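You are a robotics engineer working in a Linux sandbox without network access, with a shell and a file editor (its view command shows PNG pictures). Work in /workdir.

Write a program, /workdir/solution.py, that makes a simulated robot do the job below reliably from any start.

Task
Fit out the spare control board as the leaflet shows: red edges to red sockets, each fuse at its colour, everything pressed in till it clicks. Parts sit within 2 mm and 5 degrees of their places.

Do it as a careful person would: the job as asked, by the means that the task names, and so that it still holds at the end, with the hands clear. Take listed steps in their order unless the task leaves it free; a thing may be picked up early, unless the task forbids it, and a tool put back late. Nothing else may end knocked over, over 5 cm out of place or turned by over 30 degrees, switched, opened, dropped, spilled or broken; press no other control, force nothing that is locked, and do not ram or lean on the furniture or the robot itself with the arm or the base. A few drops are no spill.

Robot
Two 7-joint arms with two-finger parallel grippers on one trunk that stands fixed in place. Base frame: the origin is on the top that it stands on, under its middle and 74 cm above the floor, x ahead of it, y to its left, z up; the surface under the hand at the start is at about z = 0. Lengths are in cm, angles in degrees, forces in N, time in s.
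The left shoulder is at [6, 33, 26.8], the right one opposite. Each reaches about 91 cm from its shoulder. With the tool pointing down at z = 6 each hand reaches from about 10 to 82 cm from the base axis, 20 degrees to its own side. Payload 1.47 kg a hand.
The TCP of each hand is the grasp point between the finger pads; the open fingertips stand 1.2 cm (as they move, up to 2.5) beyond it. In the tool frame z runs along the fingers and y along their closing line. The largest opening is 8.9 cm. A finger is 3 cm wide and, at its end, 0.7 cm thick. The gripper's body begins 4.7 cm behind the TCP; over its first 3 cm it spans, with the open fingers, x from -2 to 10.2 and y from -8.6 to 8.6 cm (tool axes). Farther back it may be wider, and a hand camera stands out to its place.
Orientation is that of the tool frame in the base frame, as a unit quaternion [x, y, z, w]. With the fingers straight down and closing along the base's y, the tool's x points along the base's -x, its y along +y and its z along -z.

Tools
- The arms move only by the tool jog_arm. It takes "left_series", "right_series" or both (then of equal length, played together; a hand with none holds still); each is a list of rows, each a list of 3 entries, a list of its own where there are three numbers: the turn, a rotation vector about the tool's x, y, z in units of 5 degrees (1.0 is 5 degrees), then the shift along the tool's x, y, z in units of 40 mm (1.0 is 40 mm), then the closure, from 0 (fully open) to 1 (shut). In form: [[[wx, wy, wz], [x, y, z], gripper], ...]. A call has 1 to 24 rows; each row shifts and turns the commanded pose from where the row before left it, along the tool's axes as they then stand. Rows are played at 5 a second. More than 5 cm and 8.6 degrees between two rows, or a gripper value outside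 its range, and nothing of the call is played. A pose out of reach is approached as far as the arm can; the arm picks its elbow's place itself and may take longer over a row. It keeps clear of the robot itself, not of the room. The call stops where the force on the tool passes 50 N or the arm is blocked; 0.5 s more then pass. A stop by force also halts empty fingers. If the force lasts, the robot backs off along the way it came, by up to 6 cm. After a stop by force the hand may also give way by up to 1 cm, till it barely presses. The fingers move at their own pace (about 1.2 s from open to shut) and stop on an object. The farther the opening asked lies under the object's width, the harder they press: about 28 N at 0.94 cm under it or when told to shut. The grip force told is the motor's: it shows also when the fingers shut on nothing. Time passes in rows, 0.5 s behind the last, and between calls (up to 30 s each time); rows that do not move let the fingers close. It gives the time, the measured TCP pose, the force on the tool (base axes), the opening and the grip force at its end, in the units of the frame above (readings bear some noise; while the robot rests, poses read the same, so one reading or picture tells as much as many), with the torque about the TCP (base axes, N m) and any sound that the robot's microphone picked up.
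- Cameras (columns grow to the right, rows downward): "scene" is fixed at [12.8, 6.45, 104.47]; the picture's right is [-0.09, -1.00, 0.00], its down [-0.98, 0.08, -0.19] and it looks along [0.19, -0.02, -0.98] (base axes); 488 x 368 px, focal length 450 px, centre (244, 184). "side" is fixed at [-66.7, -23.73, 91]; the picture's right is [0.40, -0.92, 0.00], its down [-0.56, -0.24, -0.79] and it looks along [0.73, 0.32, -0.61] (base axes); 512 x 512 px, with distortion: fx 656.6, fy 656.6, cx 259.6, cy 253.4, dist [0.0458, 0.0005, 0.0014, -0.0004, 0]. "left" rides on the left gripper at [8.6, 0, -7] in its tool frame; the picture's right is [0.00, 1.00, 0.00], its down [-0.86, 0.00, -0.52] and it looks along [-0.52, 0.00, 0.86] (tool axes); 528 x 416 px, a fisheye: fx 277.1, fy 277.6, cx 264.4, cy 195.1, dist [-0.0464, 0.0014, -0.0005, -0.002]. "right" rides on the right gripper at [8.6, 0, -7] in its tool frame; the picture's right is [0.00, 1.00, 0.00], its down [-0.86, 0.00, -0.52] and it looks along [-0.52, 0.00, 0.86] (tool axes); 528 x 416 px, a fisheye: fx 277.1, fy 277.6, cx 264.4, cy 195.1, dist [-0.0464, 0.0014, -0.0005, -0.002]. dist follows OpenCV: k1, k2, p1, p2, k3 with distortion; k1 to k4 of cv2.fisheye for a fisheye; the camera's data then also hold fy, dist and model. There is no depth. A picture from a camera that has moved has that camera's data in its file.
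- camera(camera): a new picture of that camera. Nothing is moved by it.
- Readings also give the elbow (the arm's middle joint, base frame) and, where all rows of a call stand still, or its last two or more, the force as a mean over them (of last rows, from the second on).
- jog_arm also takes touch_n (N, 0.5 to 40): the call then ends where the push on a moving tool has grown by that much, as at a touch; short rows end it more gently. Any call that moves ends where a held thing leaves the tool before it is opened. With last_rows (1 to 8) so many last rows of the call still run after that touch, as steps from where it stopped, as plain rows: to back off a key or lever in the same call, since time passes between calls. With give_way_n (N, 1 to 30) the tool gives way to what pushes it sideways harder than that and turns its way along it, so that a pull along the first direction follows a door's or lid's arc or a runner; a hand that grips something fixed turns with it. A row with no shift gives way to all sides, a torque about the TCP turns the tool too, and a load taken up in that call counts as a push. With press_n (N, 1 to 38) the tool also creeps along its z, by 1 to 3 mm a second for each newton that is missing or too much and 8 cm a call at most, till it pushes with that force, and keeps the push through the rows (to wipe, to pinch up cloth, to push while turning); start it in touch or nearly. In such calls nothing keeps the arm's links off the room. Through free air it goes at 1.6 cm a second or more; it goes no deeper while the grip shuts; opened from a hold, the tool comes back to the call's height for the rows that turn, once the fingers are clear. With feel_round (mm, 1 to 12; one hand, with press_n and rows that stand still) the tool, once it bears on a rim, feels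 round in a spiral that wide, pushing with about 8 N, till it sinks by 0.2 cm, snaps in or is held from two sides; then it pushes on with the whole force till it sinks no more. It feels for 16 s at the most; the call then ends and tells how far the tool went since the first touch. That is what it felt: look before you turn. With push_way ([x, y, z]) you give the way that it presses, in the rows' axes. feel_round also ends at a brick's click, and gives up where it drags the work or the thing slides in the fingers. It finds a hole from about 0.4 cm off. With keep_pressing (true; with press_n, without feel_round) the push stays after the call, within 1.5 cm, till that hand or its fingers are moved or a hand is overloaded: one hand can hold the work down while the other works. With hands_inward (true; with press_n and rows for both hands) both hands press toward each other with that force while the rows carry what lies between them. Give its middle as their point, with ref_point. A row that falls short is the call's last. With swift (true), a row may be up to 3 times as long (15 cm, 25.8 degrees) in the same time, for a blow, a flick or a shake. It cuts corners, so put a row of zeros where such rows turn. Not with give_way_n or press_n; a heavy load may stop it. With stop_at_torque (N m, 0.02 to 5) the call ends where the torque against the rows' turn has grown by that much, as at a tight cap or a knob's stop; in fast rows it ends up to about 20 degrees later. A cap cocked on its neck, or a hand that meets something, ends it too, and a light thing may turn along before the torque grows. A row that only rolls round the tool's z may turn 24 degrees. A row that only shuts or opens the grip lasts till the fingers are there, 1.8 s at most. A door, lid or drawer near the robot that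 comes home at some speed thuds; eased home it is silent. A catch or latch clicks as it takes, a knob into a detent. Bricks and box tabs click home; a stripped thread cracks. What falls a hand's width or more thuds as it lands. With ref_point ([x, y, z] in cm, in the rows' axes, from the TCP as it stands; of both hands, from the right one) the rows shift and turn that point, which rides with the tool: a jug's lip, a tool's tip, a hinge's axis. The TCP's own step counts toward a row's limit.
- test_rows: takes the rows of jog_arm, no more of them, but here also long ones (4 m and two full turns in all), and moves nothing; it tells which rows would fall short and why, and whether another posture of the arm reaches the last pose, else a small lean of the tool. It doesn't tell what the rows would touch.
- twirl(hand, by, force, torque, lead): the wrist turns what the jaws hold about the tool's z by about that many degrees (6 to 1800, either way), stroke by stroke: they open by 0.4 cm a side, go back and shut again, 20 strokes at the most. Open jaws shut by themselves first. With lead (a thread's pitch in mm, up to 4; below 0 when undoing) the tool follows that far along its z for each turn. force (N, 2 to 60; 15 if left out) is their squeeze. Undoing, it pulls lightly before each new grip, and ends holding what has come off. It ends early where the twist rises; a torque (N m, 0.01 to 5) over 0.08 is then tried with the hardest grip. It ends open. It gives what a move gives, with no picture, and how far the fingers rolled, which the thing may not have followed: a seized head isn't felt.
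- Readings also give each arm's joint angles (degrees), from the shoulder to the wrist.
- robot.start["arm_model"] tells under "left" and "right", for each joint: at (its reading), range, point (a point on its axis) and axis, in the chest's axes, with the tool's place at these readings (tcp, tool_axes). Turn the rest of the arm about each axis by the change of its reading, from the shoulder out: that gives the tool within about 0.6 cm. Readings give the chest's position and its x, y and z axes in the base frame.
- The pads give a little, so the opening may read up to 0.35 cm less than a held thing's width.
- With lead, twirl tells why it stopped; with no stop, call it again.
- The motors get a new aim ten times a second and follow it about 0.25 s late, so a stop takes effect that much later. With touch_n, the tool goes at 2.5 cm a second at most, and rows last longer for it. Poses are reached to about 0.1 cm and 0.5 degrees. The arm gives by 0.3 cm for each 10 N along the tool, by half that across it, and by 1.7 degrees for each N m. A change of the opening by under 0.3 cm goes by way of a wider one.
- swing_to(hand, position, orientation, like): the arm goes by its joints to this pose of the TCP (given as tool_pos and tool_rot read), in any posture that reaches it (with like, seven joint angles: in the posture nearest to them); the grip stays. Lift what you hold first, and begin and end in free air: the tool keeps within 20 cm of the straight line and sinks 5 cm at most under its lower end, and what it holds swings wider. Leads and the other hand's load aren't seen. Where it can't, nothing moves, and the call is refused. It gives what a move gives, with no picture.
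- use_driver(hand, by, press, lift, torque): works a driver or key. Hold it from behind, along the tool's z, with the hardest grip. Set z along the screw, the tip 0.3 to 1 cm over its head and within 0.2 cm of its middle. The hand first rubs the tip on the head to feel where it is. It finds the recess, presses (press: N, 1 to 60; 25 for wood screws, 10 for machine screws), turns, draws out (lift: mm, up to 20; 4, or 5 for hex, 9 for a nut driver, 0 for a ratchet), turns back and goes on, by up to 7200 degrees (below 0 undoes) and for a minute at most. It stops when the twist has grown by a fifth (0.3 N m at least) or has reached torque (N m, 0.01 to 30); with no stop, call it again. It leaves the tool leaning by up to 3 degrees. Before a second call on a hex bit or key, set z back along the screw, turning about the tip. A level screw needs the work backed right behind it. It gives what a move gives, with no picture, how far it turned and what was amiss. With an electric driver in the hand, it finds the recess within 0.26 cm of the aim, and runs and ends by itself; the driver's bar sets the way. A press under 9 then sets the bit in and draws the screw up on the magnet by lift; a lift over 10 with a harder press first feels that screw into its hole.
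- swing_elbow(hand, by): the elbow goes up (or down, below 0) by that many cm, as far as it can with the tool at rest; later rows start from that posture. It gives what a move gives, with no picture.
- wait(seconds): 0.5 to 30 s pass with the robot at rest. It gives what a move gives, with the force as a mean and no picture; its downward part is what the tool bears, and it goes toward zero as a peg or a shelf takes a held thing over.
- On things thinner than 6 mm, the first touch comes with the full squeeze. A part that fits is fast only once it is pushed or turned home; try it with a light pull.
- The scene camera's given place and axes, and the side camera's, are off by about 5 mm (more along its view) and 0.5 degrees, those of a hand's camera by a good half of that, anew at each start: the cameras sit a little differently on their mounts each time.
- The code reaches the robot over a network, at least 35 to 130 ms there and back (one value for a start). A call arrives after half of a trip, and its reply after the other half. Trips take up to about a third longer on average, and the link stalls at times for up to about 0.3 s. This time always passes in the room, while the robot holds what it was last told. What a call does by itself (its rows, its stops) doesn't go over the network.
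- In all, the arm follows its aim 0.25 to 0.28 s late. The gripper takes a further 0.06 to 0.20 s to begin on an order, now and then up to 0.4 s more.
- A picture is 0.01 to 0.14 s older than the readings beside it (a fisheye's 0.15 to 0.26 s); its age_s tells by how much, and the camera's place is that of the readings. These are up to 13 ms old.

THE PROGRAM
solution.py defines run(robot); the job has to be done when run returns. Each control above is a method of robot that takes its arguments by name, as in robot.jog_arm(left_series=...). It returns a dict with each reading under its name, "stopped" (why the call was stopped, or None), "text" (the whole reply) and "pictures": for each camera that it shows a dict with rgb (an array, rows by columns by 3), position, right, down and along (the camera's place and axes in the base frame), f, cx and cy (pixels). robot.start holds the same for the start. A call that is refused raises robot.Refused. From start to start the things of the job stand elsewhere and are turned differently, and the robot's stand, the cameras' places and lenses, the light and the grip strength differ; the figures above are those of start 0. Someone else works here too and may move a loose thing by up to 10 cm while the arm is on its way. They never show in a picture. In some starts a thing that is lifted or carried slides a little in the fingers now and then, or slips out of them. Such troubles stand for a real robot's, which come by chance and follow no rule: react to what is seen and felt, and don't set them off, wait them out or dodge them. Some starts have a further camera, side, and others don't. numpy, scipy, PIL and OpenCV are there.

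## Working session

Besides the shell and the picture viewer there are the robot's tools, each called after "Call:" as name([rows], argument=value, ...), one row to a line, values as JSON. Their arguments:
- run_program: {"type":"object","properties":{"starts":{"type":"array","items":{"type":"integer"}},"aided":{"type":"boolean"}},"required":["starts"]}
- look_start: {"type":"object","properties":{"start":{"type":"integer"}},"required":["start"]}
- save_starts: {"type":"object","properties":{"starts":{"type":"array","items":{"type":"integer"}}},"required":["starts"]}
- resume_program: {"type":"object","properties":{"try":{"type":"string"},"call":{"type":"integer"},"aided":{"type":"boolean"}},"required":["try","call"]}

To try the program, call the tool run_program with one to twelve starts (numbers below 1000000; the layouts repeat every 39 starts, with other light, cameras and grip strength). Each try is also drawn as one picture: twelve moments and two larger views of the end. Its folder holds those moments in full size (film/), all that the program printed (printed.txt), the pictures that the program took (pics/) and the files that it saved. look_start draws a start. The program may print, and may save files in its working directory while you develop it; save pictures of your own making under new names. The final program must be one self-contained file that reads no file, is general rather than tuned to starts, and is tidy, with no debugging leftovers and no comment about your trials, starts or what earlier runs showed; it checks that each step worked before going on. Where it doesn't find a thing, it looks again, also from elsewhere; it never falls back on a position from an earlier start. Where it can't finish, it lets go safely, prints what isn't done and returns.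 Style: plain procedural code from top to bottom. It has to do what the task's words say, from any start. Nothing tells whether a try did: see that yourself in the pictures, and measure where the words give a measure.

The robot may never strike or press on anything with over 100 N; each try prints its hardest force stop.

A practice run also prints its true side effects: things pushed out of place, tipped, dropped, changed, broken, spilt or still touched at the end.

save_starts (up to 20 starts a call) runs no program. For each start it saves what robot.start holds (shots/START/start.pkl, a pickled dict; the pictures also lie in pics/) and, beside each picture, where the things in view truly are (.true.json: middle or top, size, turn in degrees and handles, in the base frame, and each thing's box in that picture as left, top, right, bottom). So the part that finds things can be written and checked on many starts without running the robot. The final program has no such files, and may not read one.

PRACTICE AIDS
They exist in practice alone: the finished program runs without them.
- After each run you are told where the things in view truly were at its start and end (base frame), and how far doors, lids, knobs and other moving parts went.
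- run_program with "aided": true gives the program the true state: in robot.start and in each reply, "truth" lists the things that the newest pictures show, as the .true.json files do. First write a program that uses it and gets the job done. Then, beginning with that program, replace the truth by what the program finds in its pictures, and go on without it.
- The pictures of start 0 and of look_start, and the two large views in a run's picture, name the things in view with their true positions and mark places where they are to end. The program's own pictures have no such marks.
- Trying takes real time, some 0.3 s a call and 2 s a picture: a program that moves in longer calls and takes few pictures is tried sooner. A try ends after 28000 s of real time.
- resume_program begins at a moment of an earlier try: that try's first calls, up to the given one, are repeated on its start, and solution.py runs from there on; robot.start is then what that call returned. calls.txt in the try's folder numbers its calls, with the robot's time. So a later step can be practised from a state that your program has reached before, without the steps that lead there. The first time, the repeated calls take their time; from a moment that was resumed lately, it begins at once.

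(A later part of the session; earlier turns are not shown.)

```bash
cd /workdir && cat src/plan.py
```

```text
# ---------------------------------------------------------------- planning a move: grasp, hand and where to

HOVER, MEETING_GAP, SHOVE = 5.5, 13, 4.0
# Spare room kept from the leaflet and the walls; it is given up bit by bit for a part that lies close to them.
WALL_MARGINS = (2.0, 0.5, -1.0)


def bounding_box(model, T):
    lo, hi = model["bounds"]
    return T @ frame(None, (lo + hi) / 2), (hi - lo) / 2


def note_obstacles():
    """Lists, as boxes, all the low things that the arms must keep off."""
    things = scenery()
    if "map" in state:
        layers = state["map"]["layers"]
        for layer, half, height in ((layers[..., 0], 1.0, 2.2), (hue_layer(layers, "fan bridge"), 2.5, 4.0)):
            stray = make_model([block("grey", 0, 0, 2 * half, 2 * half, -0.7, height - 0.7)])
            things += [(stray, frame(None, point)) for point in map_peaks(layer, 0.6, 0.35)[0][:25]]
    state["low boxes"] = [bounding_box(model, T) for model, T in things]


def place_among(kind, pose, things, grow=0.0):
    """The pose, with the solids that stand round a part of this kind there."""
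    middle = apply(pose, middle_of(MODELS[kind]))
    return pose, solids_near([BENCH] + things, middle, min(radius_of(kind), 3.5) + 4.5, grow)


def raised(tool, height):
    """The tool pose this much higher, along the steepest way that keeps the fingers beside what they grip."""
    return shifted(tool, height * unit(UP - tool[2, 1] * tool[:3, 1]))


def arm_options(hand, tools, width):
    """For each tool pose, what it costs the arm to come down to it, and its postures."""
    other = state["parking"][other_hand(hand)]
    knuckles = [[0, side * (width / 2 + 1.5), -3.5, 2.0] for side in (-1, 1)]
    postures, costs = zip(*find_postures(hand, tools, knuckles, other, 0.4, 10))
    costs = np.array([0.35 * min(each, default=np.inf) for each in costs])
    good = np.flatnonzero(costs < np.inf)
    if len(good):
        above, reached = solve_postures(hand, [raised(tools[i], HOVER) for i in good], [postures[i][0] for i in good])
        gaps = clearances(hand, above, [[0, side * (width / 2 + 0.4), 0.8, 2.2] for side in (-1, 1)], other).min(1)
        costs[good] += np.where(reached & (gaps > -0.3), np.maximum(1 - gaps, 0), np.inf)
    return costs, postures


def with_hands(grasps, poses):
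    """The better of the grasps, each with a hand, that an arm can make with the part in all these poses; best first."""
    moves = []
    for first in range(0, len(grasps), 24):
        if any(move["cost"] < grasps[first]["cost"] + 1.5 * len(poses) for move in moves):
            break
        for hand in HANDS:
            options = [dict(grasp, hand=hand, postures=[]) for grasp in grasps[first:first + 24]]
            for pose in poses:
                if options:
                    tools = [pose @ option["tool"] for option in options]
                    costs, postures = arm_options(hand, tools, options[0]["width"])
                    options = [dict(option, cost=option["cost"] + cost, postures=option["postures"] + [found])
                               for option, cost, found in zip(options, costs, postures) if cost < np.inf]
            moves += options
    for move in moves:
        move["cost"] += 0.25 * (move["hand"] != state["active"])
        move["cost"] += state["random"].uniform(0, 0.01 + 0.5 * state["setbacks"])
    return sorted(moves, key=lambda move: move["cost"])


def seat_poses(kind, place):
    seat = state["board"] @ frame(None, place)
    return [seat, seat @ HALF_TURN] if kind in EITHER_WAY_ROUND else [seat]


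def plan_fitting(part, place):
    """The best way to take the part straight to its seat, or None."""
    kind, others, moves = part["kind"], scenery([part]), []
    start = place_among(kind, part["pose"], others, 0.08)
    for seat in seat_poses(kind, place):
        grasps = find_grasps(kind, [start, place_among(kind, seat, others)], pressing=True)
        moves += [dict(move, goal=seat, fitting=True) for move in with_hands(grasps, [part["pose"], seat])]
    return min(moves, key=lambda move: move["cost"], default=None)


def drawn_back(tool, distance):
    return tool @ frame(None, [0, 0, -distance])


def hands_apart(first, second):
    """Least gap between the bodies of two hands at these tool poses."""
    others = np.c_[apply(second, HAND_BALLS[:, :3]), HAND_BALLS[:, 3]]
    return ball_gap(apply(first, HAND_BALLS[:, :3])[None], HAND_BALLS[:, 3], others)[0]


def arms_apart(hand, joints, other):
    """Least gap between the two arms in these postures, but for that between their hands."""
    arm = state["arms"][hand]
    gaps = np.linalg.norm(arm_balls(hand, joints)[0][:, None] - arm_balls(other_hand(hand), other)[0], axis=-1)
    in_hand = arm["links"] == 6
    return (gaps - arm["radii"][:, None] - arm["radii"])[~(in_hand[:, None] & in_hand)].min()


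def plan_meeting(give, take):
    """Where, low over the bench, both hands can hold the part: its cost, the part's pose and the arms' postures."""
    random, count = state["random"], 3000
    poses = np.tile(np.eye(4), (count, 1, 1))
    poses[:, :3, :3] = Rotation.from_quat(random.normal(size=(count, 4))).as_matrix()
    spots = random.uniform([-36, -22, 6], [36, 10, 20], (count, 3))
    poses[:, :3, 3] = apply(state["board"], spots)
    own = spots[:, 2] / 8 + 1.5 * (np.abs(spots[:, :2]) < (12, 9)).all(1)
    costs = own.copy()
    for move in (give, take):
        along = poses[:, :3, :3] @ move["tool"][:3, 2]
        wrists = poses[:, :3, 3] - 20 * along
        reach = np.linalg.norm(wrists - state["arms"][move["hand"]]["points"][0], axis=1)
        costs += 1.5 * along[:, 2] + ((reach - 40) / 20) ** 2 + np.maximum(9 - wrists[:, 2], 0)
    chosen = np.argsort(costs)[:40]
    poses, own = poses[chosen], own[chosen]
    fingers = [[0, 0, 1.5, 3.5]]
    giving, taking = (find_postures(move["hand"], poses @ move["tool"], fingers, None, 1.5, 8) for move in (give, take))
    best = (np.inf, None, None)
    for pose, cost, (first, first_costs), (second, second_costs) in zip(poses, own, giving, taking):
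        if len(first) and len(second):
            room = arms_apart(give["hand"], first[0], second[0])
            cost += 0.5 * (first_costs[0] + second_costs[0]) + np.maximum(8 - room, 0) / 2
            if room > 3 and cost < best[0]:
                before, reached = solve_postures(take["hand"], drawn_back(pose @ take["tool"], MEETING_GAP), second[0])
                margin = joint_margin(take["hand"], np.vstack([before, second[:1]])).min()
                if reached[0] and margin > 10 and clearances(take["hand"], before, fingers, first[0]).min() > 0:
                    best = (cost, pose, (first[:1], before))
    return best


def plan_handing(part, place):
    """The best way to pick the part up with one hand and fit it with the other, or None."""
    kind, others, takers = part["kind"], scenery([part]), []
    if kind not in WAISTS:
        return None
    start = place_among(kind, part["pose"], others, 0.08)
    givers = with_hands(find_grasps(kind, [start], (-20, WAISTS[kind])), [part["pose"]])
    for seat in seat_poses(kind, place):
        grasps = find_grasps(kind, [place_among(kind, seat, others)], (WAISTS[kind] - 0.13, 20), True)
        found = with_hands(grasps[:10], [seat]) or with_hands(grasps, [seat])
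        takers += [dict(move, goal=seat, fitting=True) for move in found]
    pairs = sorted(((give["cost"] + take["cost"], give, take) for give in givers for take in takers
                    if give["hand"] != take["hand"]), key=lambda pair: pair[0])
    moves = []
    for cost, give, take in pairs[:60]:
        room = hands_apart(give["tool"], take["tool"])
        if room > 1.5 and len(moves) < 3:
            more, meeting, postures = plan_meeting(give, take)
            moves.append(dict(give, cost=cost + 0.4 * more + max(0, 3 - room), taker=take,
                              meeting=meeting, meeting_postures=postures))
    return min((move for move in moves if move["cost"] < np.inf), key=lambda move: move["cost"], default=None)


def resting_pose(kind, up):
    model, rot = MODELS[kind], tilting(np.array(up, float), UP)
    return frame(rot, -rot @ middle_of(model) * [1, 1, 0] - (bounding_corners(model) @ rot[2]).min() * UP)


def free_spots(part, count):
    """Frames on bare bench, turned at random, with room for the part and the fingers; and what each costs."""
    chart = state["map"]
    points = chart["points"][::3, ::3] * [1, 1, 0]
    bare = chart["inside"] & (chart["weight"] > 0.15) & (blur(chart["layers"][..., 0].copy(), 1) < 0.25)
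    room = cv2.distanceTransform(np.pad(bare, 1).astype(np.uint8), cv2.DIST_L2, 5)[1:-1:3, 1:-1:3] * CELL
    room = np.minimum(room, box_distance(points, [bounding_box(model, T) for model, T in scenery([part])]))
    room -= radius_of(part["kind"])
    way = sum(np.linalg.norm(points - T[:3, 3], axis=-1) for T in (part["pose"], state["board"]))
    costs = np.maximum(5 - room, 0) / 3 + way / 80
    well_inside = (np.abs(apply(inverse(state["board"]), points)[..., :2] - [0, -4]) < (42, 22)).all(-1)
    points, costs = points[well_inside], (costs + 20 * (room < 2.2))[well_inside]
    chosen = np.argsort(costs + state["random"].exponential(2.5, len(costs)))[:count]
    return np.array([frame(turn("z", 137.5 * i), points[k]) for i, k in enumerate(chosen)]), costs[chosen]


def best_at_spots(moves, poses):
    """For each of the part's poses, the cheapest of a few of these moves, its cost and its postures there."""
    few = [move for hand in HANDS for move in [move for move in moves if move["hand"] == hand][:2]]
    options = [arm_options(move["hand"], poses @ move["tool"], move["width"]) for move in few]
    table = np.array([move["cost"] + costs for move, (costs, _) in zip(few, options)])
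    return table.min(0), [(few[k], options[k][1][i]) for i, k in enumerate(table.argmin(0))]


def next_moves(kind, rest, place, others):
    """The moves with which a part that rests like this could go on toward its seat, and what that costs besides."""
    fitting = []
    for seat in seat_poses(kind, place):
        fitting += with_hands(find_grasps(kind, [rest, place_among(kind, seat, others)], pressing=True), [seat])
    upright = place_among(kind, resting_pose(kind, UP), [])
    ways = [(fitting, 0), (with_hands(find_grasps(kind, [rest, upright])[:1], []), 6)]
    if kind in WAISTS:
        ways.append((with_hands(find_grasps(kind, [rest], (-20, WAISTS[kind]))[:1], []), 4))
    ways = [(sorted(moves, key=lambda move: move["cost"]), extra) for moves, extra in ways if moves]
    return min(ways, key=lambda way: way[0][0]["cost"] + way[1], default=None)


def plan_setting_down(part, place):
    """The best way to lay the part on a free spot so that it is easier to fit from there, or None."""
    kind, others, moves = part["kind"], scenery([part]), []
    start = place_among(kind, part["pose"], others, 0.08)
    spots, spot_costs = free_spots(part, 48)
    flat, on_end = [(0, 1, 0), (0, -1, 0)], [(1, 0, 0), (-1, 0, 0)]
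    for ups in ([flat] if kind in FUSES.values() else [[UP], flat + on_end, [-UP]]) + [[part["pose"][2, :3]]]:
        for up in ups:
            rest = place_among(kind, resting_pose(kind, up), [])
            first = with_hands(find_grasps(kind, [start, rest]), [part["pose"]])
            if first:
                second, extra = next_moves(kind, rest, place, others) or (first, 10)
                costs, chosen = best_at_spots(first, spots @ rest[0])
                costs = costs + spot_costs + best_at_spots(second, spots @ rest[0])[0] + extra
                move, postures = chosen[costs.argmin()]
                if costs.min() < np.inf:
                    moves.append(dict(move, cost=costs.min(), goal=spots[costs.argmin()] @ rest[0], fitting=False,
                                      postures=move["postures"] + [postures]))
        if moves:
            break
    return min(moves, key=lambda move: move["cost"], default=None)


def elbow_room(points):
    """How far these points lie from the robot's stand, the walls and the low things."""
    stand = ball_gap(points[:, None], np.zeros(1), stand_balls())
    return np.min([stand, box_distance(points, state["walls"]), box_distance(points, state["low boxes"]) + 6], 0)


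def trial_shoves(part, count):
    """Random tool poses with the shut fingertips beside the part, and for each the level way through its middle."""
    random, corners = state["random"], apply(part["pose"], bounding_corners(MODELS[part["kind"]]))
    bearings = random.uniform(0, 2 * np.pi, count)
    ways = np.c_[np.cos(bearings), np.sin(bearings), np.zeros(count)]
    ways *= random.uniform(0.8, radius_of(part["kind"]) + 2.5, (count, 1))
    heights = random.uniform(max(corners[:, 2].min(), 0.1), max(corners[:, 2].max() - 0.2, 0.3), count)
    tools = np.tile(np.eye(4), (count, 1, 1))
    angles = random.uniform([0, -58, -12], [360, 58, 12], (count, 3))
    tools[:, :3, :3] = Rotation.from_euler("ZYX", angles, degrees=True).as_matrix() @ POINT_DOWN
    lowest = np.c_[np.clip(-8 * tools[:, 2, 0], -1.5, 1.5), np.zeros(count), np.full(count, finger_tip(0))]
    tips = centre_of(part) * [1, 1, 0] + np.outer(heights, UP) - ways
    tools[:, :3, 3] = tips - (tools[:, :3, :3] @ lowest[..., None])[..., 0]
    return tools, ways


def hand_room(tools):
    """Least gap of the hand's body, at each of these poses, from the robot's stand, the walls and the bench."""
    centres, radii = HAND_BALLS[:, :3] @ tools[:, :3, :3].transpose(0, 2, 1) + tools[:, None, :3, 3], HAND_BALLS[:, 3]
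    nearest = np.minimum(box_distance(centres, state["walls"]) - state["wall margin"], centres[..., 2])
    return np.minimum((nearest - radii).min(1), ball_gap(centres, radii, stand_balls()) - 0.7)


def plan_shove(part):
    """A push with the shut fingertips toward the open, for a part that cannot be gripped where it lies; or None."""
    model, middle, fingers = MODELS[part["kind"]], centre_of(part), finger_sweep(0)
    own = solids_near([(model, part["pose"])], middle, 20)
    others = solids_near([BENCH] + scenery([part]), middle, radius_of(part["kind"]) + SHOVE + 3)
    starts, ways = trial_shoves(part, 12000)
    free = np.flatnonzero((hand_room(starts) > 0.6) & (separation(starts, fingers, own).min(1) > 0.2))[:1200]
    starts, ways = starts[free], ways[free]
    shifts = SHOVE * ways / np.linalg.norm(ways, axis=1, keepdims=True)
    costs = lean_cost(starts) - np.minimum(elbow_room(middle + shifts), 14) / 2
    ends, pushed, depths = starts.copy(), np.tile(part["pose"], (len(starts), 1, 1)), np.zeros(len(starts))
    for share in np.linspace(0, 1, 12):
        ends[:, :3, 3] = starts[:, :3, 3] + share * (ways + shifts)
        pushed[:, :3, 3] = part["pose"][:3, 3] + 0.25 * UP + share * shifts
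        depths = np.maximum(depths, -separation(ends, fingers, own).min(1))
        costs += risk_of(separation(ends, fingers, others)) / 6 + 0.4 * (separation(pushed, model, others).min(1) < 0)
    costs += 40 * np.maximum(0.2 - depths, 0) - 2 * np.minimum(depths, 1) + 20 * (hand_room(ends) < 0.6)
    chosen, moves = np.argsort(costs)[:80], []
    for hand in HANDS if len(chosen) else ():
        (first, postures), (second, _) = (arm_options(hand, tools[chosen], 0) for tools in (starts, ends))
        moves += [{"hand": hand, "cost": cost, "start": starts[i], "end": ends[i], "postures": found}
                  for i, cost, found in zip(chosen, costs[chosen] + first + second, postures) if cost < 15]
    return min(moves, key=lambda move: move["cost"], default=None)


def best_move(part, place):
    best = None
    for planner, extra, good_enough in ((plan_fitting, 0, 4), (plan_handing, 1, 10), (plan_setting_down, 2, 0)):
        move = planner(part, place)
        if move is not None and (best is None or move["cost"] + extra < best["cost"]):
            best = dict(move, cost=move["cost"] + extra)
        if best is not None and best["cost"] < good_enough:
            break
    return best


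def plan_move(part, place):
    """What to move next, and how: the part itself, or else a loose neighbour that is in its way."""
    note_obstacles()
    for margin in WALL_MARGINS:
        state["wall margin"] = margin
        best = best_move(part, place)
        if best is not None:
            break
    if best is None:
        state["wall margin"] = WALL_MARGINS[0]
    if best is None or (state["setbacks"] > 2 and state["random"].uniform() < 0.5):
        ends, reach = (centre_of(part), apply(state["board"], place)), radius_of(part["kind"]) + 1.5
        for other in loose_parts():
            near = any(len(solids_near([(MODELS[other["kind"]], other["pose"])], end, reach)[0]) for end in ends)
            move = plan_setting_down(other, PLACES[other["kind"]]) if near and other is not part else None
            if move is not None:
                return other, move
    return part, best
```

```bash
cd /workdir && cat src/job.py
```

```text
# ---------------------------------------------------------------- taking, fitting and laying down parts

ATTEMPTS = 20
# Where to try in turn to get the pins in: how far along the hand camera's view, and how far across it.
SEARCH = [(0, 0), (0.15, 0), (-0.15, 0), (0, 0.14), (0, -0.14)]


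def hover(hand, tool, postures):
    """Brings the tool to a stand above this pose, in a posture from which it can go straight down to it."""
    take_up(hand)
    goal = raised(tool, HOVER)
    above, reached = solve_postures(hand, goal, postures)
    above = above[reached][:4]
    costs = np.abs(above - joints_of(hand)).max(1) / 100 + np.arange(len(above)) / 2
    return travel(hand, goal, above[np.argsort(costs)])


def back_off(hand, height=5.0):
    jog(hand, raised(state["tool"][hand], height), step=1.5, touch_n=15)


def height_over(hand, goal):
    return state["tool"][hand][2, 3] - goal[2, 3]


def holds(hand, move):
    return -0.4 < state["readings"][hand + "_finger_gap"] - move["width"] < 0.3


def carries(hand, move):
    """Whether the fingers still have the part, though maybe not as they took it."""
    return holds(hand, move) or state["readings"][hand + "_finger_gap"] > 0.15


def let_go(hand, move, part, tight=False):
    """Opens the fingers a little and lifts them clear."""
    part["pose"] = state["tool"][hand] @ part["in_hand"]
    set_gap(hand, opening_for(max(move["width"], state["readings"][hand + "_finger_gap"]), tight))
    state["held"][hand] = None
    state["parts"].append(part)
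    back_off(hand)


def note_held(part, move, sure_way):
    """Notes how the part lies in the shut fingers; sure_way is the direction along which its place is best known."""
    tool, gripped = state["tool"][move["hand"]], move["centre"]
    in_hand = inverse(tool) @ part["pose"]
    rot = tilting(in_hand[:3, move["axis"]], [0, np.sign(in_hand[1, move["axis"]]), 0]) @ in_hand[:3, :3]
    part["in_hand"] = frame(rot, apply(in_hand, gripped) * [1, 0, 1] - rot @ gripped)
    part["sure way"] = sure_way @ tool[:3, :3]
    state["held"][move["hand"]] = part


def pick(part, move):
    """Takes the part and lifts it; tells whether it is in the hand."""
    hand = move["hand"]
    if not hover(hand, part["pose"] @ move["tool"], move["postures"][0]):
        return False
    set_gap(hand, opening_for(move["width"]))
    for height, spread in ((4.0, 0.25), (1.0, 0.08)):
        stopped = creep(hand, raised(part["pose"] @ move["tool"], height))["stopped"]
        if stopped or not refit(part, [look(hand)], spread):
            back_off(hand, HOVER - height)
            lose(part, centre_of(part))
            return False
    goal = part["pose"] @ move["tool"]
    touched = creep(hand, raised(goal, 0.5), raised(goal, min(0, move["bite"] - 0.3)), step=0.25, touch_n=5)["stopped"]
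    if touched and 0.03 < height_over(hand, goal) < 0.4:
        creep(hand, raised(goal, -0.06), step=0.1, touch_n=12)
    trace("at grasp", hand, goal)
    if apart(state["tool"][hand], goal)[0] < 0.4:
        set_gap(hand, 0)
    if not holds(hand, move):
        set_gap(hand, opening_for(move["width"]))
        back_off(hand)
        lose(part, centre_of(part))
        return False
    note_held(part, move, UP)
    forget(part)
    note_obstacles()
    back_off(hand)
    return True


def hand_over(part, give):
    """Passes the held part to the other hand; tells whether that one now holds it."""
    take, model = give["taker"], MODELS[part["kind"]]
    first, second = give["hand"], take["hand"]
    if not travel(first, give["meeting"] @ give["tool"], give["meeting_postures"][0]) or not holds(first, give):
        return False
    views = [look(first)]
    if not measure_held(part, views[0]):
        return False
    tool = state["tool"][first]
    part["pose"] = tool @ part["in_hand"]
    set_gap(second, take["width"] + 1.0)
    before = drawn_back(part["pose"] @ take["tool"], MEETING_GAP)
    if not travel(second, before, solve_postures(second, before, give["meeting_postures"][1])[0]):
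        return False
    for distance in (3.0, 1.0):
        if creep(second, drawn_back(part["pose"] @ take["tool"], distance), touch_n=4)["stopped"]:
            break
        views = [views[0], look(second)]
        anchor = (part["pose"], 30 * in_axes(firmness_of([0.15, 0.04, 0.15], [1, 6, 1]), tool))
        part["pose"] = fit(model, part["pose"], views, [(MEDIUM, 3), (FINE, 4)], anchor, views[0]["fingers"])[0]
        trace("meeting", part, (difference(part["pose"], anchor[0]), judge(part["kind"], part["pose"], views[1:], views[0]["fingers"])))
    else:
        goal = part["pose"] @ take["tool"]
        creep(second, goal, step=0.25, touch_n=3)
        trace("at grasp", second, goal)
        if apart(state["tool"][second], goal)[0] < 0.25 and holds(first, give):
            set_gap(second, 0)
    taken = holds(second, take)
    if taken:
        note_held(part, take, tool[:3, 1])
        state["held"][first] = None
    set_gap(*((first, opening_for(give["width"])) if taken else (second, opening_for(take["width"]))))
    jog(second, before, step=2, touch_n=10)
    take_up(second if taken else first)
    return taken


def measure_held(part, view):
    """Finds in the hand's own view where the part sits in the fingers; tells whether it is as it should be."""
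    kind = part["kind"]
    model, tool, screens = MODELS[kind], view["tool"], scenery()
    known = tool @ part["in_hand"]
    loose = 30 * in_axes(firmness_of([0.4, 0.06, 0.4], [1.5, 12, 1.5]), tool)
    T = fit(model, known, [view], [(ROUGH, 4), (MEDIUM, 4)], (known, loose), screens, 20)[0]
    ray = unit(apply(T, middle_of(model)) - view["camera"][:3, 3])
    slid = np.linalg.norm(np.cross(ray, apply(T, middle_of(model)) - apply(known, middle_of(model))))
    way = tool[:3, :3] @ part["sure way"]
    loose[:3, :3] += 30 * np.outer(way, way) / (0.04 + max(0, slid - 0.1)) ** 2
    T = fit(model, T, [view], [(MEDIUM, 2), (FINE, 5)], (known, loose), screens)[0]
    hardly_visible, patches = view["gap"] < 0.8, make_patches([view], model, known, 20, screens)
    if patches and not hardly_visible:
        firm = 30 * in_axes(firmness_of([0.06, 0.04, 0.06], [1, 1.5, 1]), tool)
        unmoved = fit(model, known, [view], [(MEDIUM, 2), (FINE, 4)], (known, firm), screens)[0]
        results = [compare(model, pose, patches[0], FINE, False) for pose in (T, unmoved)]
        if all(results) and results[0]["cost"] > 0.89 * results[1]["cost"]:
            T, slid = unmoved, 0
    verdict = judge(kind, T, [view], screens)
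    trace("held", part, (inverse(tool) @ T, slid, verdict))
    if hardly_visible:
        recognised = verdict["share"] > 0.5 and slid > 0.25
    else:
        recognised = verdict["share"] > 0.3 and (kind not in DRIVERS or verdict["hue"] > 0.25)
        recognised |= max(verdict["share"], verdict["fine"]) > 0.1 and verdict["hue"] > 0.75 and slid < 0.2
    if recognised:
        part["in_hand"] = inverse(tool) @ T
    return recognised or hardly_visible


def aim_at_seat(part, move):
    """The tool pose that seats the held part, as the hand's camera shows part and board; None if the part is lost."""
    view = look(move["hand"])
    if not holds(move["hand"], move) or not measure_held(part, view):
        return None
    screens = scenery()[1:] + [(MODELS[part["kind"]], view["tool"] @ part["in_hand"])]
    anchor = (state["board"], 50 * firmness_of([0.08, 0.08, 0.04], 0.15))
    board = fit(MODELS["board"], state["board"], [view], [(MEDIUM, 2), (FINE, 3)], anchor, screens)[0]
    goal = board @ inverse(state["board"]) @ move["goal"] @ inverse(part["in_hand"])
    trace("over seat", move["hand"], (goal, board))
    return goal


def push_in(hand, goal, entry, force, spiral):
    """Lowers the pins into the socket and presses slowly; where they bear on its rim, they feel for the holes."""
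    above, home = shifted(goal, (entry + 0.15) * UP), shifted(goal, -0.7 * UP)
    for _ in range(3):
        creep(hand, above)
        if np.linalg.norm(difference(state["tool"][hand], above)[:2]) < 0.07:
            break
    trace("at grasp", hand, goal)
    state["clicked"] = False
    creep(hand, shifted(goal, -0.1 * UP), step=0.1, touch_n=5)
    trace("pushed", hand, goal)
    if not state["clicked"] and height_over(hand, goal) < entry - 0.03:
        creep(hand, home, step=0.1, touch_n=force - 4)
        trace("pushed", hand, goal)
    if not state["clicked"] and height_over(hand, goal) > 0.2:
        jog(hand, rest=5, press_n=force, push_way=(-state["tool"][hand][2, :3]).tolist(), feel_round=spiral)
        trace("pushed", hand, goal)
    if not state["clicked"] and height_over(hand, goal) < entry - 0.2:
        creep(hand, shifted(state["tool"][hand], -height_over(hand, home) * UP), step=0.1, touch_n=force)
        trace("pushed", hand, goal)


def pull_out(hand, goal, height):
    """Draws the held part straight up to this height over its seat."""
    for _ in range(4):
        if height_over(hand, goal) < height - 0.2:
            jog(hand, shifted(state["tool"][hand], (height - height_over(hand, goal)) * UP), step=0.2)


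def insert(part, move, rim):
    """Lines the held part up over its seat and pushes it in; tells whether it clicked in its place."""
    hand, entry, in_rows = move["hand"], rim - move["goal"][2, 3], part["kind"] in ON_PIN_ROWS
    creep(hand, shifted(move["goal"] @ inverse(part["in_hand"]), (entry + 2.2) * UP))
    goal = aim_at_seat(part, move)
    at_first = part["in_hand"]
    for along, across in SEARCH:
        if goal is not None:
            creep(hand, shifted(goal, (entry + 0.45) * UP))
            goal = aim_at_seat(part, move)
        if goal is None or height_over(hand, goal) > entry + 0.9 or apart(part["in_hand"], at_first)[1] > 15:
            return False
        sideways = unit(goal[:3, 1] * [1, 1, 0])
        offset = along * np.cross(sideways, UP) + (0.4 if in_rows else 1) * across * sideways
        push_in(hand, shifted(goal, offset), entry, 20 if part["kind"] == "host module" else 15, 1.5 if in_rows else 2)
        beside = in_rows and abs(difference(state["tool"][hand], goal)[:3] @ sideways) > 0.12
        if state["clicked"] and not beside and height_over(hand, goal) < 0.55:
            return True
        pull_out(hand, goal, entry + 0.45)
    return False


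def set_down(part, move, pose):
    """Lowers the held part to this pose till it touches, and lets go."""
    hand = move["hand"]
    creep(hand, raised(pose @ inverse(part["in_hand"]), 1.5))
    measure_held(part, look(hand))
    goal = pose @ inverse(part["in_hand"])
    creep(hand, raised(goal, 0.5))
    for _ in range(2):
        creep(hand, raised(goal, -0.3), step=0.15, touch_n=3)
        if height_over(hand, goal) < 0.2:
            break
    let_go(hand, move, part)


def press_home(part):
    """Presses on the part with the shut fingertips; tells whether it clicked."""
    model, state["clicked"] = MODELS[part["kind"]], False
    top = apply(part["pose"], model["bounds"][1] * UP)
    fingers = make_model(finger_boxes(0)[:2] + finger_boxes(0)[3:5])
    tools = np.array([frame(turn("z", heading(part["pose"]) + yaw) @ POINT_DOWN, top + finger_tip(0) * UP)
                      for yaw in range(0, 360, 30)])
    risks = risk_of(separation(tools, fingers, solids_near([BENCH] + scenery([part]), top, 5)))
    grasps = [{"cost": risk, "tool": inverse(part["pose"]) @ tool, "width": 0} for risk, tool in zip(risks, tools)]
    for move in with_hands(grasps, [part["pose"]])[:2]:
        hand, goal = move["hand"], part["pose"] @ move["tool"]
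        if hover(hand, goal, move["postures"][0]):
            set_gap(hand, 0)
            jog(hand, shifted(goal, UP), touch_n=6)
            look(hand)
            jog(hand, shifted(goal, 0.3 * UP), shifted(goal, -1.5 * UP), step=0.15, touch_n=20)
            back_off(hand)
            break
    return state["clicked"]


def shove(part):
    """Pushes the part a little way, so that it lies differently; it has to be looked for afterwards."""
    move = plan_shove(part)
    trace("shove", part, move)
    if move is not None and hover(move["hand"], move["start"], move["postures"]):
        hand = move["hand"]
        set_gap(hand, 0)
        creep(hand, raised(move["start"], 0.6), touch_n=4)
        creep(hand, move["start"], step=0.2, touch_n=4)
        if height_over(hand, move["start"]) < 0.3:
            creep(hand, move["end"], step=0.3, touch_n=4)
        back_off(hand)
    lose(part, centre_of(part))


def near_seat(part, seat):
    middle = middle_of(MODELS[part["kind"]])
    offset = apply(part["pose"], middle) - apply(seat, middle)
    trace("off seat", part, (np.linalg.norm(offset[:2]), offset[2], apart(part["pose"], seat)[1]))
    return np.linalg.norm(offset[:2]) < 0.3 and offset[2] < 0.7 and apart(part["pose"], seat)[1] < 10


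def shows_seated(part, seat, views, least_hue):
    """Whether the views show the part in its seat, the right way round."""
    model, screens = MODELS[part["kind"]], scenery([part])
    anchor = (seat, 30 * firmness_of([0.3, 0.3, 0.06], 8))
    part["pose"] = fit(model, seat, views, [(ROUGH, 3), (MEDIUM, 3), (FINE, 4)], anchor, screens)[0]
    verdict = judge(part["kind"], part["pose"], views, screens)
    trace("seated", part, verdict)
    alike = (verdict["good"] or verdict["share"] > 0.3) and verdict["hue"] > least_hue
    return alike and verdict["lead"] > -0.1 and near_seat(part, seat)


def confirm_seated(part, seat):
    """Looks at a part that has clicked, if need be from elsewhere too, and notes it as fitted if it sits right."""
    part["seated"] = state["clicked"] and (
        shows_seated(part, seat, [look(state["active"])], 0.56)
        or shows_seated(part, seat, close_views(seat[:3, 3] + UP, radius_of(part["kind"])), 0.4))
    if part["seated"]:
        part["pose"] = seat
    else:
        lose(part, seat[:3, 3])
    return part["seated"]


def put_aside(part, move, pose):
    """Lays the part, if it is still held, on a free spot, the same side up as in this pose."""
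    hand = move["hand"]
    jog(hand, rest=4)
    part["pose"] = state["tool"][hand] @ part["in_hand"]
    spots, spot_costs = free_spots(part, 48)
    poses = spots @ resting_pose(part["kind"], pose[2, :3])
    costs, postures = arm_options(hand, poses @ inverse(part["in_hand"]), move["width"])
    ways = np.array([apart(T, part["pose"]) for T in poses])
    costs += spot_costs + ways @ [1 / 15, 1 / 120]
    for i in np.argsort(costs)[:3]:
        tool = poses[i] @ inverse(part["in_hand"])
        if carries(hand, move) and hover(hand, tool, postures[i]) and carries(hand, move):
            set_down(part, move, poses[i])
            return
    if carries(hand, move):
        jog(hand, shifted(state["tool"][hand], -state["tool"][hand][2, 3] * UP), step=0.4, touch_n=3)
        let_go(hand, move, part)
    state["held"][hand] = None
    lose(part, state["tool"][hand][:3, 3])


def carry(part, move, rim):
    """Takes the part to its seat or to a better spot; tells whether it now sits in its seat."""
    if not pick(part, move):
        return False
    if "taker" in move:
        origin = part["pose"]
        if not hand_over(part, move):
            put_aside(part, move, origin)
            return False
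        move = move["taker"]
    hand, goal = move["hand"], move["goal"]
    over_goal = holds(hand, move) and hover(hand, goal @ inverse(part["in_hand"]), move["postures"][-1])
    if not (over_goal and holds(hand, move)):
        put_aside(part, move, goal)
    elif not move["fitting"]:
        set_down(part, move, goal)
    elif insert(part, move, rim):
        let_go(hand, move, part, tight=True)
        return confirm_seated(part, goal)
    else:
        back_off(hand, 4.0)
        put_aside(part, move, goal)
        state["hints"].append(goal[:3, 3])
    return False


def advance(part, place, rim):
    """Brings the part one move nearer to its place; tells whether it now sits there."""
    for seat in seat_poses(part["kind"], place):
        if apart(seat, part["pose"])[0] < 1 and near_seat(part, seat) and press_home(part):
            return confirm_seated(part, seat)
    moved, move = plan_move(part, place)
    trace("plan", moved, move)
    if move is None or (move["cost"] > 18 and state["setbacks"] % 2):
        shove(part)
        return False
    return carry(moved, move, rim)


def empty_hands():
    """Lays down whatever is still held after a mishap."""
    for hand, part in state["held"].items():
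        if part is not None:
            back_off(hand)
            put_aside(part, {"hand": hand, "width": state["readings"][hand + "_finger_gap"]}, part["pose"])


def fit_part(kind, place, rim):
    """Finds a part of this kind and fits it in its place; tells whether that worked."""
    for attempt in range(ATTEMPTS):
        state["setbacks"], state["wall margin"] = max(0, attempt - 1), WALL_MARGINS[0]
        try:
            part = find_part(kind)
            if part is None:
                return False
            if advance(part, place, rim):
                return True
        except (state["robot"].Refused, np.linalg.LinAlgError, ValueError) as mishap:
            trace("mishap", kind, mishap)
            print(f"Trouble with the {kind}: {mishap}")
            empty_hands()
    return False


def prepare(robot):
    state.clear()
    state.update(robot=robot, readings=dict(robot.start), random=np.random.default_rng(0), clicked=False, setbacks=0,
                 active="left", parts=[], holders=[], hints=[], tried=[], closure={hand: 0.0 for hand in HANDS},
                 held={hand: None for hand in HANDS}, mount={hand: np.eye(4) for hand in HANDS},
                 sightings={hand: [] for hand in HANDS}, fingertips={})
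    state["wall margin"] = WALL_MARGINS[0]
    state["tool"] = {hand: tool_pose(hand) for hand in HANDS}
    state["arms"] = {hand: read_arm_model(hand) for hand in HANDS}
    pictures = robot.start["pictures"]
    state["camera_in_tool"] = {hand: inverse(tool_pose(hand)) @ camera_frame(pictures[hand]) for hand in HANDS}


def look_round():
    """Gets to know the bench and the large parts on it; tells whether the board was found."""
    views = first_look()
    if views is None:
        return False
    note_obstacles()
    state["parking"] = {hand: choose_parking(hand) for hand in HANDS}
    survey(views, first_time=True)
    views.clear()
    for kind in ("fan bridge", "host module"):
        find_part(kind)
    check_board()
    return True


def run(robot):
    prepare(robot)
    if not look_round():
        print("The board was not found; nothing is fitted.")
        return
    for number, step in enumerate(STEPS):
        if not fit_part(*step):
            print("Not fitted:", ", ".join(kind for kind, _, _ in STEPS[number:]))
            break
    else:
        print("All parts are fitted.")
    for hand in HANDS:
        park(hand)
```

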